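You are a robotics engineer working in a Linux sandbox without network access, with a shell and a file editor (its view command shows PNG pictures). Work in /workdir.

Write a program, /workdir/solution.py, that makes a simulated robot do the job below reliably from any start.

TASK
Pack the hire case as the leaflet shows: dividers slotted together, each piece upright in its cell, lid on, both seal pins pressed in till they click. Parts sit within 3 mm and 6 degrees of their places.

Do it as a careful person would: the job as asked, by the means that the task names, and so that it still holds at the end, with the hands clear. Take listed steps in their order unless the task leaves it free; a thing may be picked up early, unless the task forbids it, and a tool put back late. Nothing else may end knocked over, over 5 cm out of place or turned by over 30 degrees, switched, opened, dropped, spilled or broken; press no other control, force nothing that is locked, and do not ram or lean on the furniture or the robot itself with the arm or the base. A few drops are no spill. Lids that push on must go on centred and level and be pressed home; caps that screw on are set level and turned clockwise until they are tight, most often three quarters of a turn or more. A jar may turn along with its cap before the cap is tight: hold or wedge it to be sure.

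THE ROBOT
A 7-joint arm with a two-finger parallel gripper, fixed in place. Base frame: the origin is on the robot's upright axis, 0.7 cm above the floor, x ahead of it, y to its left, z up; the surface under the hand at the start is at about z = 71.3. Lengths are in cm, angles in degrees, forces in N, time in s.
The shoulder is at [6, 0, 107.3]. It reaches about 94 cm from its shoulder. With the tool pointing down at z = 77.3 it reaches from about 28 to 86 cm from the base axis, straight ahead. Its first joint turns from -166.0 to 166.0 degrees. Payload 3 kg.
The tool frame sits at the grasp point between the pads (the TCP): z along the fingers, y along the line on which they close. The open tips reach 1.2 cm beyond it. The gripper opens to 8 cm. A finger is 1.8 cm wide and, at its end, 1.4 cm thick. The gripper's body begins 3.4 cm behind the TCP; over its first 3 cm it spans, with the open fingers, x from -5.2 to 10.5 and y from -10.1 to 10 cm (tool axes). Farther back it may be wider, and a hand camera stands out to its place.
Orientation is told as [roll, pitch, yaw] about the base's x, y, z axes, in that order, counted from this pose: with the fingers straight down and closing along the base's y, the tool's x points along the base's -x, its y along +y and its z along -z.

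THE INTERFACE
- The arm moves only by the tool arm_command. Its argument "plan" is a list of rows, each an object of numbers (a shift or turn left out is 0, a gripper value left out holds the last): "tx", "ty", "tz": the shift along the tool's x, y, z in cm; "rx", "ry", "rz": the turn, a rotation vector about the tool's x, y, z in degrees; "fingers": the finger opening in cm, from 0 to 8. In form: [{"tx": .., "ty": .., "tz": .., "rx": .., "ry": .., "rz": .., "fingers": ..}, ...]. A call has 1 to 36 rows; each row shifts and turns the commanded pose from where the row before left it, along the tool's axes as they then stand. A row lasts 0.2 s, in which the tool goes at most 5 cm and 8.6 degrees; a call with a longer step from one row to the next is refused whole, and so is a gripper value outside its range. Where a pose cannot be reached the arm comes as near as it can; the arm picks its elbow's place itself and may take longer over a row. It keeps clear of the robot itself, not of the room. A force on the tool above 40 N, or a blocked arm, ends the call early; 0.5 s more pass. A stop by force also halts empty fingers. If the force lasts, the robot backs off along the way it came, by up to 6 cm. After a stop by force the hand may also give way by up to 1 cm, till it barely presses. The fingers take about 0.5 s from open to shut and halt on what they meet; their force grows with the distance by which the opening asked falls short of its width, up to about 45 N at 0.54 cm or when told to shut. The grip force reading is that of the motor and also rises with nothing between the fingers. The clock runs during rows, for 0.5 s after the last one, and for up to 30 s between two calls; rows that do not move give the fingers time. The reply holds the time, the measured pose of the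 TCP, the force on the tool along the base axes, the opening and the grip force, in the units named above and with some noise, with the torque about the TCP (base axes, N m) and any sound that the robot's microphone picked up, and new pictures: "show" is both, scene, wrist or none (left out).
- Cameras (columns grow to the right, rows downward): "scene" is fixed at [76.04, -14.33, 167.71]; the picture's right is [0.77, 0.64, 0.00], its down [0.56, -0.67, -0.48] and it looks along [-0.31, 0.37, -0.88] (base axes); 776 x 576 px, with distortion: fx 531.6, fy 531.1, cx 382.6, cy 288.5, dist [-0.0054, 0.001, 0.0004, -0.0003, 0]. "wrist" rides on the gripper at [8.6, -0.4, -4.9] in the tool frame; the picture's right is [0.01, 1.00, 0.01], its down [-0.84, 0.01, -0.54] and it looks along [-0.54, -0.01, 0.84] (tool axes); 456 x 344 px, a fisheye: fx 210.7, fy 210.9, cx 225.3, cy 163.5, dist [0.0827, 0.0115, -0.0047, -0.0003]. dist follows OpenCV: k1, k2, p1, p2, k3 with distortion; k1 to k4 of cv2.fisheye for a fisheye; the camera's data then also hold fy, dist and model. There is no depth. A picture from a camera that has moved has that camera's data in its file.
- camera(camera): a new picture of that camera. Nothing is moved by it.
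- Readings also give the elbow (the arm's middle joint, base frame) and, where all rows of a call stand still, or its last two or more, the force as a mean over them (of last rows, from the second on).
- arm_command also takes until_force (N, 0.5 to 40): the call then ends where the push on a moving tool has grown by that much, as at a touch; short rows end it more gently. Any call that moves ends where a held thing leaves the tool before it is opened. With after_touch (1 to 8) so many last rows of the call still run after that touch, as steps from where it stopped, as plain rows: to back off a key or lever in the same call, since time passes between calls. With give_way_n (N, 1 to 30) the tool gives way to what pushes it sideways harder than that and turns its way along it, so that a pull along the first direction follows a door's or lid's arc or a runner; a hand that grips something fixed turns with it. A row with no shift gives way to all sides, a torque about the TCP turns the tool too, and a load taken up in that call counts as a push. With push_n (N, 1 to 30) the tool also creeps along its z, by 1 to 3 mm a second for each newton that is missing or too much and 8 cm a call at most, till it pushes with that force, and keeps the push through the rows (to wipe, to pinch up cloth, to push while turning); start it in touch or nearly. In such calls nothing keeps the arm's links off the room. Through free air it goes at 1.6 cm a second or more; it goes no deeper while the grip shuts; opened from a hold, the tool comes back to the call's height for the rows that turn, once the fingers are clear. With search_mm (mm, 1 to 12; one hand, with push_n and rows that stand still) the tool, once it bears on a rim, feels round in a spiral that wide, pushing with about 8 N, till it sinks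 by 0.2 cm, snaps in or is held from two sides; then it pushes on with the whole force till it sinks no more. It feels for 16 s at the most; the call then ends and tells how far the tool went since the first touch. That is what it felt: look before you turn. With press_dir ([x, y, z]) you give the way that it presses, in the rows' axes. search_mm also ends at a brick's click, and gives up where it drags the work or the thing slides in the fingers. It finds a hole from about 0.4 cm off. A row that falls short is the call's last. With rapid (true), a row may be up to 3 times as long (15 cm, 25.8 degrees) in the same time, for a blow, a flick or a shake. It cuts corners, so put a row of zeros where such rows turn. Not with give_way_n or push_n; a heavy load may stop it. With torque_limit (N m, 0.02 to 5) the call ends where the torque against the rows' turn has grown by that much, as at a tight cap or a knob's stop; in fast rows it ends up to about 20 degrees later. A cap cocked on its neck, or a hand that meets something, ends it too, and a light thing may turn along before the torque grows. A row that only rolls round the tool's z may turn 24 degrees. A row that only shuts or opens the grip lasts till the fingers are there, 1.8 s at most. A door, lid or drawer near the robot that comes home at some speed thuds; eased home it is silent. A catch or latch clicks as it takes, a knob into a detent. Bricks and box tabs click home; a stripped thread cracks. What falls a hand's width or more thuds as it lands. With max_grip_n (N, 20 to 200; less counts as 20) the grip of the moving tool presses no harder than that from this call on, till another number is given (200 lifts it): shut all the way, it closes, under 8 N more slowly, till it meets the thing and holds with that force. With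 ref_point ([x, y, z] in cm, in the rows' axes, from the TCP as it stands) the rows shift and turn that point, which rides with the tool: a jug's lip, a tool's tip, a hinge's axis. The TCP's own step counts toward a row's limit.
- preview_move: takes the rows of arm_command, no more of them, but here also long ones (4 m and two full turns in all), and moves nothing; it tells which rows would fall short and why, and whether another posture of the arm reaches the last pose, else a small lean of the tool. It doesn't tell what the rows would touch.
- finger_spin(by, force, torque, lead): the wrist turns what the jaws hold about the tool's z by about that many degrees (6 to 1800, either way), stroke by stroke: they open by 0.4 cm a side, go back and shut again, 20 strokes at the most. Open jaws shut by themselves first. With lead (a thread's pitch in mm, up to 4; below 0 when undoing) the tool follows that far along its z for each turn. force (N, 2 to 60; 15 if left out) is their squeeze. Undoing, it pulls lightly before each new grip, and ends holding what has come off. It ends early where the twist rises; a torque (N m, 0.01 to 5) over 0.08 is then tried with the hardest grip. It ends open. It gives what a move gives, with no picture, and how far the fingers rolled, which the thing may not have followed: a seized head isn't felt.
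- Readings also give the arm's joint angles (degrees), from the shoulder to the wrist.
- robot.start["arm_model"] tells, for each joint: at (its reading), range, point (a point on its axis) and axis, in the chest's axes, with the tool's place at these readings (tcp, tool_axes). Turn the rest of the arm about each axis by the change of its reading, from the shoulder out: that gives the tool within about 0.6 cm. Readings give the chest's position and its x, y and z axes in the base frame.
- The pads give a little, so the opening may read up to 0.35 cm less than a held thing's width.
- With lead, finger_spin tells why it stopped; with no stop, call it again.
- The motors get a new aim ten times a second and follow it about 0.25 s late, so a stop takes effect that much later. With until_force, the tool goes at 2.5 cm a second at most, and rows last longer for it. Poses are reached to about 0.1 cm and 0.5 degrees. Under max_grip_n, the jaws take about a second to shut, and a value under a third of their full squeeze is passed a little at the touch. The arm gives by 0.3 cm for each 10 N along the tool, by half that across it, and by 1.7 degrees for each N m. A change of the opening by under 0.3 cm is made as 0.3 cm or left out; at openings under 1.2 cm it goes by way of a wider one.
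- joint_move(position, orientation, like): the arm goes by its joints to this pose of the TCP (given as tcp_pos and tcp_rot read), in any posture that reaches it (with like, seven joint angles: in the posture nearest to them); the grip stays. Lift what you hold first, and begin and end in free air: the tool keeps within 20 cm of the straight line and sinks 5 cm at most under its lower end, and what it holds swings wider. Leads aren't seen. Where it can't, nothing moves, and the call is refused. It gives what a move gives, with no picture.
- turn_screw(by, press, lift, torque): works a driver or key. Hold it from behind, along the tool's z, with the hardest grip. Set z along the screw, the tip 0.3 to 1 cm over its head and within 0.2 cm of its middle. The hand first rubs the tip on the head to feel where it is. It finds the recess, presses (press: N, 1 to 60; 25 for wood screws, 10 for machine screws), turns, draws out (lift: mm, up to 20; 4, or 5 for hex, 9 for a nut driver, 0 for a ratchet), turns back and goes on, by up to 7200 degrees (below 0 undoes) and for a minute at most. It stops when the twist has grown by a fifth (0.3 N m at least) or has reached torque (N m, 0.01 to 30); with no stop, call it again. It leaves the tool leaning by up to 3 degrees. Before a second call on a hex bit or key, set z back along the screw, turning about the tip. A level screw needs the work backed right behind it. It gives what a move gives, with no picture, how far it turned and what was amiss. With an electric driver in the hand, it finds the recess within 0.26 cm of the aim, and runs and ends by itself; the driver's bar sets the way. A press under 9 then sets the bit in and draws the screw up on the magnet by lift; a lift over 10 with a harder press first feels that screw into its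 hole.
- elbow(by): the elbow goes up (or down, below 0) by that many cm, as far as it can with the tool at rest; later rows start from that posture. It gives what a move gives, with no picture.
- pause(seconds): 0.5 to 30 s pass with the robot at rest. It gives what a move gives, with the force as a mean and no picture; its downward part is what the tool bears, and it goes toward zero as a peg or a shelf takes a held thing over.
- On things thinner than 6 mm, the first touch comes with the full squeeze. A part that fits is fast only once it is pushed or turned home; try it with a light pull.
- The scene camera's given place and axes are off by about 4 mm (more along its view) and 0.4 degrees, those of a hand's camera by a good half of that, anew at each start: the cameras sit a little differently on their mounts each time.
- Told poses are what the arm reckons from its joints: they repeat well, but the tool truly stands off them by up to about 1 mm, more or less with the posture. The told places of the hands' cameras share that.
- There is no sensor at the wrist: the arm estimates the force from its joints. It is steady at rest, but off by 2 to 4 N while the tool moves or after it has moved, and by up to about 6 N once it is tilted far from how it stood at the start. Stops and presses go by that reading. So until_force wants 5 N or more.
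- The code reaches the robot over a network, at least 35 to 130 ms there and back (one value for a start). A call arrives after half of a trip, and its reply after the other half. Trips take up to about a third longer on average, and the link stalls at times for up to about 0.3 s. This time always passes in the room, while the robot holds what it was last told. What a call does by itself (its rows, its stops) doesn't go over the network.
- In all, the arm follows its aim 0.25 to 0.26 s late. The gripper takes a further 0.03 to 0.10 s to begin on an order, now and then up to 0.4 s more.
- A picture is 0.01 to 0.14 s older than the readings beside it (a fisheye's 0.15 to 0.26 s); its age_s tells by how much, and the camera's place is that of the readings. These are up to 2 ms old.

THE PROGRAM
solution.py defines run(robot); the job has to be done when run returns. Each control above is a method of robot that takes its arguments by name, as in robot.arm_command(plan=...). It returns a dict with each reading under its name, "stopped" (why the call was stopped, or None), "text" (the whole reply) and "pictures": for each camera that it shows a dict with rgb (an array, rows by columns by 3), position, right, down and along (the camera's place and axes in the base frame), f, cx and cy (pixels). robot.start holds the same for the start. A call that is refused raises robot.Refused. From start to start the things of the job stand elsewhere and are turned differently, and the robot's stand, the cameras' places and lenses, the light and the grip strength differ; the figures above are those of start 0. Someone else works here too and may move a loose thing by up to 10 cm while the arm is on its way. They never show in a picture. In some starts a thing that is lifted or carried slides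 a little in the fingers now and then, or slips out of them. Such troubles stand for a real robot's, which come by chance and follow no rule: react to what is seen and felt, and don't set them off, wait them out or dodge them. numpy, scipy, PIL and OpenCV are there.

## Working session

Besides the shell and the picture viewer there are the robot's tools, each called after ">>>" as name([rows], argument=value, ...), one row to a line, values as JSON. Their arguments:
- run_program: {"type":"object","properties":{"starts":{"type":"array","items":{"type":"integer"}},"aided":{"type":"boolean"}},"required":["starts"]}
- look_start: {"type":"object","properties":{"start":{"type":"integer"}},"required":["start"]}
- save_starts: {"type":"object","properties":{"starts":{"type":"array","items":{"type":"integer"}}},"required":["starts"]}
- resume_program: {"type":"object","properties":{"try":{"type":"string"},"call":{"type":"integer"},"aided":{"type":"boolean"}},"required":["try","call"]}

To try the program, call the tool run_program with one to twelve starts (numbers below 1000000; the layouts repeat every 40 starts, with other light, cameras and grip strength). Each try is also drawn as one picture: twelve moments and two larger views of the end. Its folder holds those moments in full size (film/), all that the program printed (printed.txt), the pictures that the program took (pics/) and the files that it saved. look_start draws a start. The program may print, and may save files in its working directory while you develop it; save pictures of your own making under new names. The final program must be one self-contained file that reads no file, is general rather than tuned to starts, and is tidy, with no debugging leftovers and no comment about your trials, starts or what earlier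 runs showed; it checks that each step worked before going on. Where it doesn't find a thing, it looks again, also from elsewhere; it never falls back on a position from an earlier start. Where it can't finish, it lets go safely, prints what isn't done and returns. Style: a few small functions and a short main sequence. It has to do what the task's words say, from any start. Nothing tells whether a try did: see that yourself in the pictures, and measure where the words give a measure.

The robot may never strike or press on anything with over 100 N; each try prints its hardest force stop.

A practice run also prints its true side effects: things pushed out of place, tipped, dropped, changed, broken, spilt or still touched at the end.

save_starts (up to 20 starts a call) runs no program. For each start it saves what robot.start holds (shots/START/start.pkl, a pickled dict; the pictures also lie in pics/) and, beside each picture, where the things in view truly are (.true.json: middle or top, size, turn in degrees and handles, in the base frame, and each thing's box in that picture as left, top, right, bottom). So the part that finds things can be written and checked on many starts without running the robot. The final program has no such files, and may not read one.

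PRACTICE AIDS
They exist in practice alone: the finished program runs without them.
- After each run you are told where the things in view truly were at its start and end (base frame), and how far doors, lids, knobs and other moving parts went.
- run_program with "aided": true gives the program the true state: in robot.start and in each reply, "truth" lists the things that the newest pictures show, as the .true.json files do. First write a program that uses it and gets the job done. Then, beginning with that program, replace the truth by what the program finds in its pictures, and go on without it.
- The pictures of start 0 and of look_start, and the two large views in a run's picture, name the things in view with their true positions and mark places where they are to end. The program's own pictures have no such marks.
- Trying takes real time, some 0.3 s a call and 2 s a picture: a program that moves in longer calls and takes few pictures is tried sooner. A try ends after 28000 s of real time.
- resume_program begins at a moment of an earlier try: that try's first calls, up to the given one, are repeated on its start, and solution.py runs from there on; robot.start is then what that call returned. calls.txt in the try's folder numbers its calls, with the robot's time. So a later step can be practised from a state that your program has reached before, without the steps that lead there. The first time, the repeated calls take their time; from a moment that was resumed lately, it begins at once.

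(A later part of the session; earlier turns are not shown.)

```bash
cd /workdir; wc src/*.py
```

```text
   412   2029  16580 src/a_base.py
   159    886   6925 src/a_fit.py
   119    742   5418 src/b_case.py
   250   1638  11972 src/c_cups.py
   215   1403  10797 src/d_parts.py
   354   2273  18385 src/e_bench.py
    89    530   4464 src/f_case.py
   318   2121  16487 src/g_dividers.py
   296   2043  15925 src/h_cups.py
    58    303   2549 src/i_lid.py
   183   1200   9291 src/j_pins.py
    47    173   1700 src/z_main.py
  2500  15341 120493 total
```

```bash
cd /workdir; cat src/a_base.py src/e_bench.py
```

```text
"""Packs the hire case: dividers, twelve pieces, the lid and both seal pins.

Lengths are in cm and angles in degrees. The parts' sizes are nominal ones; they are
multiplied by a scale that is measured on the case.
"""
from contextlib import suppress
from dataclasses import dataclass, field, replace
from functools import cached_property, partial
from itertools import chain, islice, product

import cv2
import numpy as np
from scipy import ndimage
from scipy.optimize import least_squares
from scipy.spatial.transform import Rotation

X, Y, Z = np.eye(3)

# The robot.
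DOWN = np.diag([-1.0, 1.0, -1.0])
SHOULDER = np.array([6.0, 0.0, 107.3])
WRIST_BEHIND, WRIST_ASIDE, WRIST_REACH = 20.7, 8.8, (21.5, 71.5)
YAW_RANGE = (-95.0, 185.0)      # in which the hand turns easily, against the arm's heading
TIP, FINGER_WIDTH, FINGER_THICKNESS = 1.2, 1.8, 1.4
PAD_DEPTH = 1.35                # a top edge that goes no farther between the fingers stays on their soft pads
ROUGH_WORK_HEIGHT = 72.5        # only where the search begins

# The parts. The case's frame lies on the mat under its middle, with x along the case.
MAT_SIZE, MAT_THICKNESS = np.array([84.8, 33.6]), 0.6
CELL, WALL, FLOOR = 6.0, 0.3, 0.4
RIM = np.array([12.15, 9.15, 4.4])
LEDGE = np.array([12.75, 9.75, 3.2])
LUG = np.array([15.8, 1.5, 3.2])
HOLE_X, HOLE_RADIUS = 14.65, 0.4


class Trouble(Exception):
    """A step didn't work out."""


class NoRoom(Trouble):
    """The hand can't get to a thing as it is."""


class OutOfReach(Trouble):
    """The arm can't follow a move in its present posture."""


# ---------------------------------------------------------------- geometry

def unit(v):
    return v / np.maximum(np.linalg.norm(v, axis=-1, keepdims=True), 1e-9)


def norm(v):
    return np.linalg.norm(v, axis=-1)


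def flat(v):
    return v * [1.0, 1.0, 0.0]


def turn(vector):
    """The matrix of a rotation vector."""
    return cv2.Rodrigues(np.radians(np.asarray(vector, float)))[0]


def turn_vector(matrix):
    return Rotation.from_matrix(matrix).as_rotvec(degrees=True)


def swing(a, b):
    """The shortest rotation vector that takes direction a to direction b."""
    axis = np.cross(a, b)
    return unit(axis) * np.degrees(np.arctan2(norm(axis), a @ b))


def heading(v):
    return np.degrees(np.arctan2(v[1], v[0]))


def towards(yaw):
    return turn(yaw * Z)[:, 0]


def wrap(angle, period=360.0):
    return (angle + period / 2) % period - period / 2


@dataclass
class Pose:
    """A place and axes; pose @ pose composes, pose(points) maps points out of the frame."""
    p: np.ndarray
    R: np.ndarray = field(default_factory=lambda: np.eye(3))

    def __call__(self, points):
        return self.p + np.asarray(points) @ self.R.swapaxes(-1, -2)

    def __matmul__(self, other):
        return Pose(self(other.p), self.R @ other.R)

    def local(self, points):
        return (points - self.p) @ self.R

    def inverse(self):
        return Pose(-self.p @ self.R, self.R.T)

    def shifted(self, by):
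        return Pose(self.p + by, self.R)

    def nudged(self, step):
        """Shifted by step[:3] and turned by step[3:6], in its own axes."""
        return self @ Pose(np.asarray(step[:3], float), turn(step[3:6]))

    def step_to(self, other):
        """The step by which this pose is nudged to the other."""
        return np.r_[self.local(other.p), turn_vector(self.R.T @ other.R)]

    @property
    def yaw(self):
        return heading(self.R[:, 0])


def grid(xs, ys, z=0.0):
    """Points on a level plane, as rows (y) by columns (x) by 3."""
    x, y = np.meshgrid(xs, ys)
    return np.stack([x, y, np.full(x.shape, z)], -1)


# ---------------------------------------------------------------- pictures

def sample(image, pixels):
    """The image's values at pixels of any shape, interpolated."""
    spots = pixels.reshape(-1, 2).astype(np.float32)
    padded = np.pad(spots, ((0, -len(spots) % 512 or 512), (0, 0))).reshape(-1, 512, 2)
    values = cv2.remap(image, padded, None, cv2.INTER_LINEAR, borderMode=cv2.BORDER_REPLICATE)
    values = values.reshape((-1,) + image.shape[2:])[:len(spots)]
    return values.reshape(pixels.shape[:-1] + image.shape[2:])


def thin_lines(image):
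    """How far narrow bright marks stand out from what is round them."""
    return cv2.morphologyEx(image, cv2.MORPH_TOPHAT, np.ones((9, 9)))


class View:
    """A picture with its camera. Colours are logarithms, so that light only adds to them."""

    def __init__(self, picture, mount=None, tool=None, opening=None):
        self.data, self.tool = picture, tool
        self.mount = np.zeros(6) if mount is None else mount
        axes = np.array([picture["right"], picture["down"], picture["along"]]).T
        self.told = Pose(np.array(picture["position"]), Rotation.from_matrix(axes).as_matrix())
        self.colour = cv2.GaussianBlur(np.log(picture["rgb"].astype(np.float32) + 12), (0, 0), 0.6)
        self.clear = self._clear_pixels(opening)
        self.usual = np.median(self.colour[self.clear > 0], 0)

    @property
    def camera(self):
        return self.told.nudged(self.mount)

    @cached_property
    def grain(self):
        """The direction of the edge at each pixel, however faint it is, as a vector at twice its normal's angle."""
        dx, dy = (cv2.Scharr(self.colour @ LIGHT, -1, *order) for order in ((1, 0), (0, 1)))
        tensor = cv2.GaussianBlur(np.dstack([dx * dx - dy * dy, 2 * dx * dy, dx * dx + dy * dy]), (0, 0), 0.7)
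        return tensor[..., :2] / (tensor[..., 2:] + 2 * np.median(tensor[self.clear > 0, 2]) + 1e-9)

    def project(self, points):
        x, y, z = np.moveaxis(self.camera.local(points), -1, 0)
        data, k = self.data, self.data["dist"]
        r = np.hypot(x, y) + 1e-9
        if data["model"] == "fisheye":
            t = np.minimum(np.arctan2(r, z), 1.5)
            gain = t * np.polyval([k[3], k[2], k[1], k[0], 1], t * t) / r
        else:
            t = np.minimum(r / np.maximum(z, 1e-3), 1.5)
            gain = t * np.polyval([k[4], k[1], k[0], 1], t * t) / r
        return np.stack([data["f"] * gain * x + data["cx"], data["fy"] * gain * y + data["cy"]], -1)

    def shows(self, pixels):
        return sample(self.clear, pixels) > 0.99

    def blot(self, mask, points):
        """Zeroes the mask where the convex hull of the points appears."""
        hull = cv2.convexHull(np.round(self.project(points)).astype(np.int32))
        cv2.fillConvexPoly(mask, hull, 0)

    def _clear_pixels(self, opening):
        """1 where the picture shows the room: not its border, its black corners or the hand."""
        dark = cv2.blur(self.data["rgb"].max(2), (5, 5)) < 12
        patches = ndimage.label(dark)[0]
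        corners = patches[[0, 0, -1, -1], [0, -1, 0, -1]]
        mask = np.float32(~(dark & np.isin(patches, corners)))
        if self.tool is not None:
            for solid in hand_solids(opening):
                self.blot(mask, self.tool(solid))
        return cv2.erode(mask, np.ones((9, 9)), borderValue=0)


def box_corners(xs, ys, zs):
    return np.array(list(product(xs, ys, zs)), float)


def hand_solids(opening):
    """Convex pieces of the fingers and of the palm, in the tool's frame."""
    solids = [box_corners((-2.4, 2.4), (y, y + 2), (-3.4, -7)) for y in range(-10, 10, 2)]
    for side in (-1, 1):
        inner = opening / 2 - 0.1
        tip = box_corners((-1, 1), side * (inner + np.array([0, 1.7])), (TIP, -0.9))
        root = box_corners((-1.2, 1.2), side * (inner + np.array([0, 2.9])), (-2.4, -3.8))
        solids += [tip, np.vstack([tip[1::2], root])]
    return solids


# ---------------------------------------------------------------- the arm

def hand(yaw, pitch=0.0):
    """The tool's axes with the camera facing yaw; pitch raises the camera's side."""
    return turn(yaw * Z) @ turn(pitch * Y) @ DOWN


def outward(point):
    return heading(point - SHOULDER)


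def polar(pose):
    """A tool pose as heading, radius, height, the hand's own yaw and its lean."""
    azimuth = outward(pose.p)
    axes = turn(-azimuth * Z) @ pose.R
    lean = swing(-Z, axes[:, 2])
    middle = np.mean(YAW_RANGE)
    yaw = wrap(heading(-(turn(-lean) @ axes)[:, 0]) - middle) + middle
    return np.array([azimuth, norm(flat(pose.p - SHOULDER)), pose.p[2], yaw, *lean[:2]])


def from_polar(values):
    azimuth, radius, height, yaw, *lean = values
    return Pose(flat(SHOULDER) + radius * towards(azimuth) + height * Z,
                turn(azimuth * Z) @ turn([*lean, 0]) @ hand(yaw))


def stretch(pose):
    """The distance from the shoulder to the wrist."""
    along = pose.R[:, 2]
    behind = pose.p - WRIST_BEHIND * along - SHOULDER
    return norm(behind - WRIST_ASIDE * unit(behind - (behind @ along) * along))


def forearm(pose, aside=0.0):
    """Roughly the forearm's axes: x along it and z upward."""
    return turn((outward(pose.p) + aside) * Z) @ turn((105 - 1.1 * stretch(pose)) * Y)


def strain(pose):
    """How awkward a pose is for the arm: 0 in the middle of its ranges, infinite beyond them."""
    yaw, length = polar(pose)[3], stretch(pose)
    if not WRIST_REACH[0] < length < WRIST_REACH[1]:
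        return np.inf
    overturned = max(YAW_RANGE[0] - yaw, yaw - YAW_RANGE[1], 0)
    bent_back = max(pose.R[:, 2] @ forearm(pose)[:, 2] + 0.15, 0)
    folded = max(26 - length, 0)
    return overturned / 10 + 2.5 * bent_back + folded / 3 + abs(yaw - np.mean(YAW_RANGE)) / 400


def within_reach(pose):
    """The pose, moved towards or away from the robot as far as the arm's length asks."""
    out = towards(outward(pose.p))
    for _ in range(60):
        excess = stretch(pose) - np.clip(stretch(pose), *WRIST_REACH)
        if abs(excess) < 0.01:
            break
        pose = pose.shifted(-excess * out)
    return pose


def straight(start, end, step):
    """Poses along a straight line, one for each row."""
    spin = turn_vector(start.R.T @ end.R)
    count = int(max(norm(end.p - start.p) / step, norm(spin) / min(8.0, 8 * step))) + 1
    return [Pose(start.p + t * (end.p - start.p), start.R @ turn(t * spin))
            for t in np.arange(1, count + 1) / count]


def sweep(start, end):
    """Poses on an arc round the robot, on which the last joint stays in its range."""
    a, b = polar(start), polar(end)
    change = b - a
    way = norm([np.radians(change[0]) * max(a[1], b[1]), change[1], change[2]])
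    spin = abs(change[0] + change[3]) + norm(change[4:])
    count = int(max(way / 4.4, spin / 7.8)) + 1
    knots = [within_reach(from_polar(a + change * i / count)) for i in range(1, count)]
    return [pose for p, q in zip([start] + knots, knots + [end]) for pose in straight(p, q, 4.9)]


def rows_through(poses):
    names = ("tx", "ty", "tz", "rx", "ry", "rz")
    return [dict(zip(names, a.step_to(b).tolist())) for a, b in zip(poses, poses[1:])]


def squeeze(width):
    """The opening to ask for in order to hold a thing of this width."""
    return max(0.4 * width - 0.1, 0.03)


class Arm:
    """Moves the tool by absolute poses and keeps the latest readings."""

    def __init__(self, robot):
        self.robot = robot
        self.mount = np.zeros(6)        # correction of the hand camera's told pose
        self._read(robot.start)
        self.aim = self.pose
        self.eye = self.pose.local(np.array(robot.start["pictures"]["wrist"]["position"]))

    def _read(self, reply):
        self.reply, self.opening, self.force = reply, reply["width"], np.array(reply["ft_force"])
        turned = Rotation.from_euler("xyz", reply["tcp_rot"], degrees=True).as_matrix()
        self.pose = Pose(np.array(reply["tcp_pos"], float), turned @ DOWN)

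    def _command(self, name, **arguments):
        try:
            self._read(getattr(self.robot, name)(**arguments))
        except self.robot.Refused as refusal:
            raise Trouble(str(refusal)) from refusal

    def view(self):
        return View(self.reply["pictures"]["wrist"], self.mount, self.pose, self.opening)

    def follow(self, poses, fingers=None, show="none", until_force=None):
        """Runs through the poses. Returns False where a touch, as asked for, ended that early."""
        guard = {"until_force": until_force} if until_force else {}
        for first in range(0, len(poses), 36):
            start, part = self.aim, poses[first:first + 36]
            rows = rows_through([start] + part)
            if fingers is not None:
                rows[0]["fingers"] = float(np.clip(fingers, 0, 8))
            self._command("arm_command", plan=rows, show="none" if poses[first + 36:] else show, **guard)
            self.aim = part[-1]
            if "as much as was asked" in (self.reply["stopped"] or ""):
                way = unit(self.aim.p - start.p)
                nearest = min([start] + part, key=lambda pose: norm(pose.step_to(self.pose)))
                self.aim = nearest.shifted((self.pose.p - nearest.p) @ way * way)
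                return False
            self._check_stop()
        return True

    def trim(self):
        """Draws the reckoned aim towards the measured pose; for an arm at rest in free air."""
        error = self.aim.step_to(self.pose)
        self.aim = self.aim.nudged(error if norm(error[:3]) > 0.3 or norm(error[3:]) > 1 else 0.3 * error)

    def grip(self, *openings):
        """Moves the fingers through the openings, one for each row."""
        rows = [{"fingers": float(min(opening, 8))} for opening in openings + openings[-1:] * 2]
        self._command("arm_command", plan=rows)
        self._check_stop()

    def close_on(self, width):
        """Comes up to a thing of this width before squeezing it, so that the pads don't strike it."""
        near = width + 0.05
        squeezes = np.arange(near, max(squeeze(width) + 0.3, near - 1), -0.32)
        self.grip(*np.arange(near, self.opening - 0.3, 0.6)[::-1], near, *squeezes, squeeze(width))

    def _check_stop(self):
        if self.reply["stopped"] or "out of reach" in self.reply["text"]:
            self.aim = self.pose
            raise Trouble(self.reply["stopped"]) if self.reply["stopped"] else OutOfReach("a pose is out of reach")

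    def feel(self, pose, force=7, step=0.5):
        """Goes slowly towards the pose. Returns whether it got there without meeting anything."""
        return self.follow(straight(self.aim, pose, step), until_force=force)

    def shift(self, by, step=0.7):
        self.follow(straight(self.aim, self.aim.shifted(by), step))

    def sink(self, depth, force=6, step=0.2):
        """Goes down until it meets something, by the depth at most. Returns whether it did."""
        return not self.feel(self.aim.shifted(-depth * Z), force, step)

    def is_wound_up(self, pose):
        """Whether the upper arm is twisted too far to go to the pose; folding the elbow twists it further."""
        return abs(self.reply["joint angles"][2]) > (30 if stretch(pose) < 28 else 80)

    def unwind(self, pose):
        """Goes to the pose with the elbow over the arm's line again; the hand needs room for that."""
< truncated lines 387-486 >
...height, 6)]
    return cup.pose(scale * np.vstack(rings))


class Bench:
    """What is known of the things on the table, and the moves that keep clear of them."""

    def __init__(self, robot):
        self.arm = Arm(robot)
        self.scale = 1.0
        self.mat = self.case = self.leaflet = self.lid = None
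        self.dividers, self.cups, self.pins = [], [], []        # the loose ones
        self.packed = set()                     # the kinds and cells of the cups in the case
        self.without_glass = []                 # views of the case before clear glass has come near it
        self.case_stirred = False               # whether a fallen cup was fetched from among the packed ones
        self.held = None                        # the grasp of what is in the hand
        self.tried = []                         # the places and tool poses chosen since the last part was packed
        self.last_trouble = "a part isn't seen in its place"

    @property
    def store(self):
        return self.mat @ Pose(self.scale * STORE)

    def obstacles(self, but=None):
        scale = self.scale
        parts = [self.store(scale * (block_cloud(0.5, 5.8, CLIP_HEIGHT) + x * X)) for x in (CLIP_X, -CLIP_X)]
        parts += [self.mat(FENCE), self.mat(scale * TUBES)]
        parts += [pin(solid) for pin in self.pins for solid in pin_solids(scale)]
        if self.case:
            parts += [self.case(scale * block_cloud(*size)) for size in (RIM, LEDGE, LUG)]
        if self.lid:
            parts += [self.lid(scale * block_cloud(*size)) for size in (LID, HANDLE, (*LUG[:2], TAB_THICKNESS))]
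        if self.leaflet:
            width, height = LEAFLET_SIZE
            parts += [self.leaflet(grid(np.arange(-1.5, width + 2) - width / 2, np.arange(height), 0.3).reshape(-1, 3))]
        parts += [d.pose(scale * block_cloud(d.length / 2, WALL / 2, DIVIDER_HEIGHT, 0.32 if d.fallen else 1.25))
                  for d in self.dividers if d is not but]
        cups = self.cups + [Cup(kind, self.at(x, y, FLOOR)) for kind, x, y in self.packed]
        return np.vstack(parts + [cup_cloud(cup, scale) for cup in cups if cup is not but])

    def ground(self, point, margin=0.0):
        """The point below this one on the lid or the mat, both widened by the margin, or on the table."""
        if self.lid:
            (x, y, z), size = self.lid.local(point), self.scale * LID
            if outside(x, y, size) < margin and z > size[2] - 0.5:
                return self.lid([x, y, size[2]])
        return on_ground(point, self.mat, self.scale, margin)

    def at(self, x, y, z=0.0, yaw=0.0):
        """A pose that is given in the case's frame and in nominal lengths."""
        return self.case.nudged([*self.scale * np.array([x, y, z]), 0, 0, yaw])

    def route(self, pose, lowest=TRAVEL_HEIGHT):
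        """The lowest way to the pose on which the hand stays clear."""
        cloud = self.obstacles()
        cloud = cloud[cloud[:, 2] > self.mat.p[2] + lowest - 7]
        for height in self.mat.p[2] + lowest + np.array([0, 5, 10, 16]):
            poses = self.arm.route(pose, height)
            if all(gaps(step, 8, cloud, 0).min() > 1 for step in poses if step.p[2] > height - 0.1):
                break
        return poses

    def unwind(self):
        """Takes the hand up into the open, as far as the joints allow, and gives the arm its usual posture there."""
        in_the_open = from_polar([outward(self.mat.p), 42, self.mat.p[2] + 35, 0, 0, 0])
        for _ in range(6):
            with suppress(OutOfReach):
                self.arm.follow(self.arm.route(in_the_open, self.mat.p[2] + 26))
                break
        self.arm.unwind(in_the_open)
        print("  unwound", self.arm.reply["joint angles"])  #D

    def go(self, pose, fingers=None, lowest=TRAVEL_HEIGHT, show="none"):
        rest = [pose] * 2 * (show != "none")
        try:
            self.arm.follow(self.route(pose, lowest) + rest, fingers, show)
        except OutOfReach:
            self.unwind()
            self.arm.follow(self.route(pose, lowest) + rest, fingers, show)

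    def look_from(self, pose, fingers=None):
        if self.arm.is_wound_up(pose) and not self.held:
            self.unwind()
        self.go(pose, fingers, show="wrist")
        self.arm.trim()
        return self.arm.view()

    def look_at(self, target, distance, yaw=0, slant=4):
        """A view of the target, with the fingers out of the way; the yaw counts from the arm's heading."""
        cloud, fingers = self.obstacles(), None if self.held else 8
        for pose in self.arm.vantages(target, distance, yaw, slant):
            if strain(pose) < 1.2 and gaps(pose, 8, cloud, self.mat.p[2] + 7).min() > 2:
                return self.look_from(pose, fingers)
        return self.look_from(within_reach(Pose(target + 28 * Z, hand(outward(target)))), fingers)

    def look_along(self, frame, distance, slant=4, period=360):
        """A view of a frame's origin with the camera facing along its x or, with a period of 180, against it."""
        middle = np.mean(YAW_RANGE)
        return self.look_at(frame.p, distance, wrap(frame.yaw - outward(frame.p) - middle, period) + middle, slant)

    def free_spots(self, cloud):
        """Level frames on the mat with room round them, turned every way, and how unhandy each is."""
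        for spot in self.mat(self.scale * grid(np.arange(-28, 37, 4), np.arange(-11, 12, 3.6))).reshape(-1, 3):
            room = norm(flat(cloud - spot)).min()
            for yaw in range(0, 360 * (room > 4), 30):
                yield Pose(spot, turn(yaw * Z) @ self.mat.R), 10 / room + abs(norm(flat(spot - SHOULDER)) - 48) / 15

    def choose(self, grasps, room, least=0.05, but=None):
        """The cheapest grasp in reach with the least gap round the hand; less than room counts against it."""
        def effort(grasp):
            pose = grasp.pose
            earlier = [old for place, old in self.tried if norm(place - grasp.frame.p) < 1]
            repeats = sum(norm(pose.p - old.p) + 3 * np.abs(pose.R - old.R).max() < 1 for old in earlier)
            return grasp.cost + strain(pose) + 6 * len(earlier) + 4 * repeats ** 2

        cloud, rated = self.obstacles(but), []
        for cost, grasp in sorted(((effort(grasp), grasp) for grasp in grasps), key=lambda pair: pair[0]):
            if cost == np.inf or len(rated) >= 12 and cost > rated[11][0]:
                break
            tips = grasp.pose([[0, side * (grasp.opening + FINGER_THICKNESS) / 2, TIP] for side in (1, -1)])
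            free = gaps(grasp.pose, grasp.opening, cloud, max(self.ground(tip, 1.3)[2] for tip in tips))
            if free[:2].min() > least and free[2] > 0.05:
                cost += 3 * np.sum(np.maximum(1 - free / room, 0) ** 2)
                rated = sorted(rated + [(cost, grasp)], key=lambda pair: pair[0])
        for _, grasp in rated[:12]:
            if self.arm.can_follow(self.route(grasp.pose)):
                self.tried.append((grasp.frame.p, grasp.pose))
                return grasp
        raise NoRoom("the hand has no room")

    def above(self, pose, height=TRAVEL_HEIGHT):
        return within_reach(pose.shifted((self.mat.p[2] + height - pose.p[2]) * Z))

    def lower(self, pose):
        """Feels its way down to the pose, making up for the arm's lag on the last stretch."""
        arm = self.arm
        if not arm.feel(pose.shifted(2 * Z)):
            return False
        return arm.feel(pose.shifted(0.7 * flat(arm.aim.p - arm.pose.p)), step=0.3)

    def reach(self, pose):
        if not self.lower(pose) and self.arm.pose.p[2] > pose.p[2] + 0.35:
            raise Trouble("something is in the hand's way")

    def skim(self, depth):
        """Goes deeper, but stays just clear of what the fingertips meet."""
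        if depth > 0 and self.arm.sink(depth):
            self.arm.shift(0.17 * Z)

    def take(self, grasp):
        """Goes down on a thing from above and closes on it."""
        self.reach(grasp.pose)
        self.close(grasp)

    def close(self, grasp):
        """Closes on a thing. Where the fingers meet anything else, the hand gives way and lets go at once."""
        arm, self.held = self.arm, grasp
        with suppress(Trouble):
            arm.close_on(grasp.width)
        if arm.reply["stopped"] or not self.holding() or arm.opening > 1.1 * grasp.width + 0.15:
            print("  missed", arm.opening, arm.reply["stopped"], arm.force)  #D
            arm.shift(arm.pose.p - arm.aim.p)
            self.release(grasp.slack)
            raise Trouble("the fingers missed")
        error = grasp.pose.inverse() @ arm.pose
        kept = Pose(error.p * [1, 0, 1], turn(turn_vector(error.R) * Y))    # the pads square up the rest
        self.held = replace(grasp, grip=grasp.grip @ kept)

    def draw_in(self, size):
        """Brings a thing that was taken at the mat's edge in over the mat, as far as there is room, and rights it."""
        frame, cloud = self.held.frame, self.obstacles()
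        if not -1.8 < past_mat(frame.p, self.mat, self.scale) < 4.5:
            return
        axes = turn(swing(frame.R[:, 2], Z) * is_upright(frame)) @ frame.R
        steps = [step for step in grid(*[np.arange(-6, 7)] * 2, MAT_THICKNESS).reshape(-1, 3)
                 if all(norm(flat(cloud - frame.p - share * step)).min() > size + 0.4 for share in (0.4, 0.7, 1))]
        costs = [max(past_mat(frame.p + step, self.mat, self.scale) + 2.2, 0) + norm(step) / 5 for step in steps]
        with suppress(NoRoom):
            self.held = self.choose([replace(self.held, frame=Pose(frame.p + step, axes), cost=cost)
                                     for step, cost in zip(steps, costs)], 1.0)
            print("  drawn in", self.case.R.T @ (self.held.frame.p - frame.p))  #D
            self.arm.feel(self.arm.aim.shifted(1.4 * Z))
            self.arm.feel(self.held.pose.shifted(0.8 * Z))

    def lift(self):
        """Raises what was taken, but lets go of it where it is caught on something."""
        if not self.arm.feel(within_reach(self.arm.aim.shifted(3 * Z)), 13):
            self.release(self.held.slack)
            raise Trouble("a part is caught")

    def holding(self):
        return self.arm.opening > squeeze(self.held.width) + 0.1 and "left the tool" not in self.arm.reply["text"]

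    def load(self):
        """The pose of the thing in the hand."""
        return self.arm.pose @ self.held.grip.inverse()

    def set_down(self, place, gap=0.4, force=6, beyond=0.8):
        """Lowers the thing in the hand until it rests. Returns how far over its place that is."""
        if self.lower((place @ self.held.grip).shifted(gap * Z)):
            self.arm.sink(gap + beyond, force, 0.15)
        print("  down", place.local(self.load().p), turn_vector(place.R.T @ self.load().R), self.arm.opening)  #D
        return self.load().p[2] - place.p[2]

    def seat(self, place, tolerance):
        """Lowers the thing in the hand into a close fit, trying a little to each side. Returns whether it went in."""
        for aside in (0 * X, 0.2 * X, -0.2 * X, 0.2 * Y, -0.2 * Y):
            if self.set_down(place @ Pose(aside), gap=1.6, force=12, beyond=0.2) < tolerance:
                return True
            self.arm.shift(1.5 * Z)
        return False

    def release(self, slack=1.2):
        width, self.held = max(self.held.width, self.arm.opening), None
        self.arm.grip(width + min(slack, 0.4), width + slack)
        self.arm.shift(3 * Z)

    def put_back(self):
        """Rests the thing in the hand at its grasp's frame."""
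        self.go(self.above(self.held.pose, 12))
        self.set_down(self.held.frame, 1.2)

    def regrip(self):
        """Takes the thing in the hand afresh, in case it has slid or turned in the fingers."""
        self.put_back()
        self.arm.grip(self.held.width + 0.5)
        self.arm.feel(self.held.pose, step=0.3)
        self.close(self.held)
        self.lift()

    def let_go(self):
        """Puts down what is still in the hand, and raises the hand."""
        if self.held and self.holding() and norm(self.arm.pose.p - self.held.pose.p) > 0.5:
            self.put_back()
        if self.held:
            self.release(self.held.slack)
        self.go(self.above(self.arm.aim, max(TRAVEL_HEIGHT, self.arm.aim.p[2] - self.mat.p[2])))

    def put_aside(self, then):
        """Sets the thing in the hand down where there is room for one of the next grasps, in their frame's attitude."""
        def hindrance(pose):
            return min(strain(pose), 10) + 10 * (gaps(pose, held.opening, cloud, self.mat.p[2])[2] < 0.1)

        held, cloud = replace(self.held, slack=1.6), self.obstacles()
        places = [(spot @ then[0].frame, cost) for spot, cost in self.free_spots(cloud)]
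        places = [(at, cost + hindrance(at @ held.grip)) for at, cost in places]
        grasps = [replace(grasp, frame=at, cost=grasp.cost + cost) for at, cost in places for grasp in then]
        place = self.choose(grasps, 2).frame
        self.tried.pop()
        turns = {by: Pose(place.p, turn(by * Z) @ place.R) for by in range(-180, 180, 15)}
        self.held = self.choose([replace(held, frame=at, cost=abs(by) / 15) for by, at in turns.items()], 0.1, -1)
        print("  aside", self.case.local(self.held.frame.p), polar(self.held.pose).round())  #D
        place = self.held.frame
        self.lift()
        self.let_go()
        return place

    def press(self, spot, proud, force):
        """Presses a thing that stands proud down to the spot with shut fingers. Returns what is left, and any sound."""
        arm = self.arm
        home = min((spot @ Pose(TIP * Z, hand(yaw)) for yaw in (0, 180)), key=strain)
        self.go(home.shifted((proud + 4) * Z), fingers=0)
        self.lower(home.shifted((proud + 0.6) * Z))
        arm.sink(proud + 2, force, 0.15)
        left, sound = arm.pose.p[2] - home.p[2], str(arm.reply.get("heard"))
        print("  pressed", home.local(arm.pose.p), sound)  #D
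        arm.shift(4 * Z)
        return left, sound

    def track_case(self, views):
        """Updates the case's pose; where the views don't show it at its place, looks for it from higher up."""
        model = case_model(self.scale)
        fit = refine(views, self.case, model, (0.3, 0.3, 0, 0, 0, 1), (5, 3, 2))
        if norm(fit.pose.p - self.case.p) > 0.12 or fit.support < 0.6: print("  track", self.case.local(fit.pose.p), round(fit.pose.yaw - self.case.yaw, 2), round(fit.support, 2))  #D
        if fit.support < 0.55:
            views = [self.look_at(self.case.p, 36), self.look_at(self.case.p, 28, 90)]
            fit = best_fit(views, [self.case, spot_case(views, self.case)], model, (1, 1, 0, 0, 0, 3), (8, 5, 3, 2))
            print("  track again", self.case.local(fit.pose.p), round(fit.pose.yaw - self.case.yaw, 2), round(fit.support, 2))  #D
        if fit.support < 0.4:
            raise Trouble("the case isn't to be seen")
        self.case = fit.pose
```

```bash
cd /workdir; sed -n 380,412p src/a_base.py; echo ......; sed -n 1,76p src/e_bench.py
```

```text
    def is_wound_up(self, pose):
        """Whether the upper arm is twisted too far to go to the pose; folding the elbow twists it further."""
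        return abs(self.reply["joint angles"][2]) > (30 if stretch(pose) < 28 else 80)

    def unwind(self, pose):
        """Goes to the pose with the elbow over the arm's line again; the hand needs room for that."""
        angles = Rotation.from_matrix(pose.R @ DOWN).as_euler("xyz", degrees=True)
        self._command("joint_move", position=pose.p.tolist(), orientation=angles.tolist(),
                      like=[float(outward(pose.p)), 0, 0, 110, 0, 70, 0])
        self.aim = self.pose

    def route(self, pose, height):
        """Poses that lead up to the height, across and down to the pose."""
        if norm(flat(pose.p - self.aim.p)) < 1.5 and norm(turn_vector(self.aim.R.T @ pose.R)) < 5:
            return straight(self.aim, pose, 2.5)
        up = within_reach(self.aim.shifted(max(height - self.aim.p[2], 0) * Z))
        over = within_reach(pose.shifted(max(height - pose.p[2], 0) * Z))
        return straight(self.aim, up, 2.5) + sweep(up, over) + straight(over, pose, 2.0)

    def can_follow(self, poses):
        knots = poses[::-(len(poses) // 36 + 1)][::-1]
        with suppress(self.robot.Refused):
            return "would fall short" not in self.robot.preview_move(plan=rows_through([self.aim] + knots))
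        return False

    def vantages(self, target, distance, yaw, slant):
        """Poses whose camera looks down on the target, those nearest to the yaw and slant first."""
        for extra, aside, ahead in product((0, 8, -8, 16, -16, 24, 32, 40), (0, 30, -30), (28, 38, 18)):
            facing = outward(target) + yaw + aside
            ray = turn(facing * Z) @ turn(-(slant + extra) * Y) @ -Z
            axes = hand(facing, ahead - slant - extra)
            yield Pose(target - distance * ray - axes @ self.eye, axes)
......


# ---------------------------------------------------------------- keeping clear of things

TRAVEL_HEIGHT = 15.0
DETOUR = 20.0       # the cost of a grasp that only serves to move a thing to where it can be taken

# In the mat's frame: the middle of its clips for the dividers, its two tubes, and a fence past the table's ends.
STORE = np.array([-27.6, -9.9, 0.0])
TUBES = np.vstack([ring(0.8, z, 12) + [x, -12.1, 0] for x in (-3.38, 3.38) for z in (0.6, 1.2, 1.8, 2.45)])
FENCE = np.array([(side * x, y, z) for side, x, y, z in
                  product((1, -1), range(57, 79, 3), range(-36, 45, 3), range(1, 20, 3)) if x == 57 or z == 19])


@dataclass
class Grasp:
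    frame: Pose         # the thing's pose
    grip: Pose          # the tool's pose in that frame
    width: float
    slack: float        # by how much the fingers open wider
    cost: float = 0.0
    thing: object = None

    @property
    def pose(self):
        return self.frame @ self.grip

    @property
    def opening(self):
        return self.width + self.slack


def hand_boxes(opening):
    """The hand as boxes in the tool's frame, by their ranges in x, y and z; the fingers' come first."""
    inner = opening / 2
    finger = [(0.9, FINGER_THICKNESS, (-0.5, TIP)), (1.0, 1.8, (-1.2, -0.5)),
              (1.1, 2.3, (-2, -1.2)), (1.1, 2.7, (-3.7, -2))]
    boxes = [[(-half, half), sorted([side * inner, side * (inner + thick)]), zs]
             for half, thick, zs in finger for side in (-1, 1)]
    return np.array(boxes + [[(-2.2, 2.2), (-10.1, 10.1), (-5, -3.6)], [(-3.2, 3.2), (-10.1, 10.1), (-11, -5)],
                             [(-5.3, 11.4), (-2.5, 2.5), (-11, -5.1)], [(-5.5, 5.5), (-5.5, 5.5), (-28, -11)]])


def wrist_gap(pose, cloud, ground):
    """How far the wrist and the forearm's end beside it stay off the points and the ground, wherever the elbow is."""
    along, centres = pose.R[:, 2], []
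    for aside in (-18, 18):
        axle = unit(np.cross(forearm(pose, aside)[:, 0], along))
        wrist = pose.p - WRIST_BEHIND * along - WRIST_ASIDE * np.cross(along, axle)
        centres += [wrist, wrist + 11.5 * axle]
    return min(norm(cloud - centre).min(initial=centre[2] - ground) - 5.5 for centre in centres)


def gaps(pose, opening, cloud, ground):
    """How far each finger and the hand's body, which is given extra room, stay off the points and the ground."""
    boxes = hand_boxes(opening)
    points = pose.local(cloud[norm(cloud - pose([0, 0, -8])) < 23])
    out = np.abs(points[:, None] - boxes.mean(2)) - np.ptp(boxes, axis=2) / 2
    lowest = pose.p[2] + np.sum(np.min(boxes * pose.R[2, :, None], 2), 1)
    free = np.minimum(np.min(norm(out.clip(0)) + out.max(2).clip(None, 0), 0, initial=9.0), 4 * (lowest - ground))
    return np.array([free[:8:2].min(), free[1:8:2].min(), min(free[8:].min() - 0.3, wrist_gap(pose, cloud, ground))])


def block_cloud(x, y, z, rows=1.25):
    """Points on the sides and the top of a block that stands round the origin."""
    xs, ys = (np.linspace(-half, half, int(half / 0.3) + 2) for half in (x, y))
    top = grid(xs, ys, z)
    border = np.vstack([top[0], top[-1], top[:, 0], top[:, -1]])
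    return np.vstack([top[::2, ::2].reshape(-1, 3)] + [border - drop * Z for drop in np.arange(0, z, rows)])


def cup_cloud(cup, scale):
    height = cup.kind.height
    rings = [ring(CUP_RADIUS, z, 24) for z in np.linspace(0.5, height, 5)] + [ring(1.0, height, 6)]
    return cup.pose(scale * np.vstack(rings))
```

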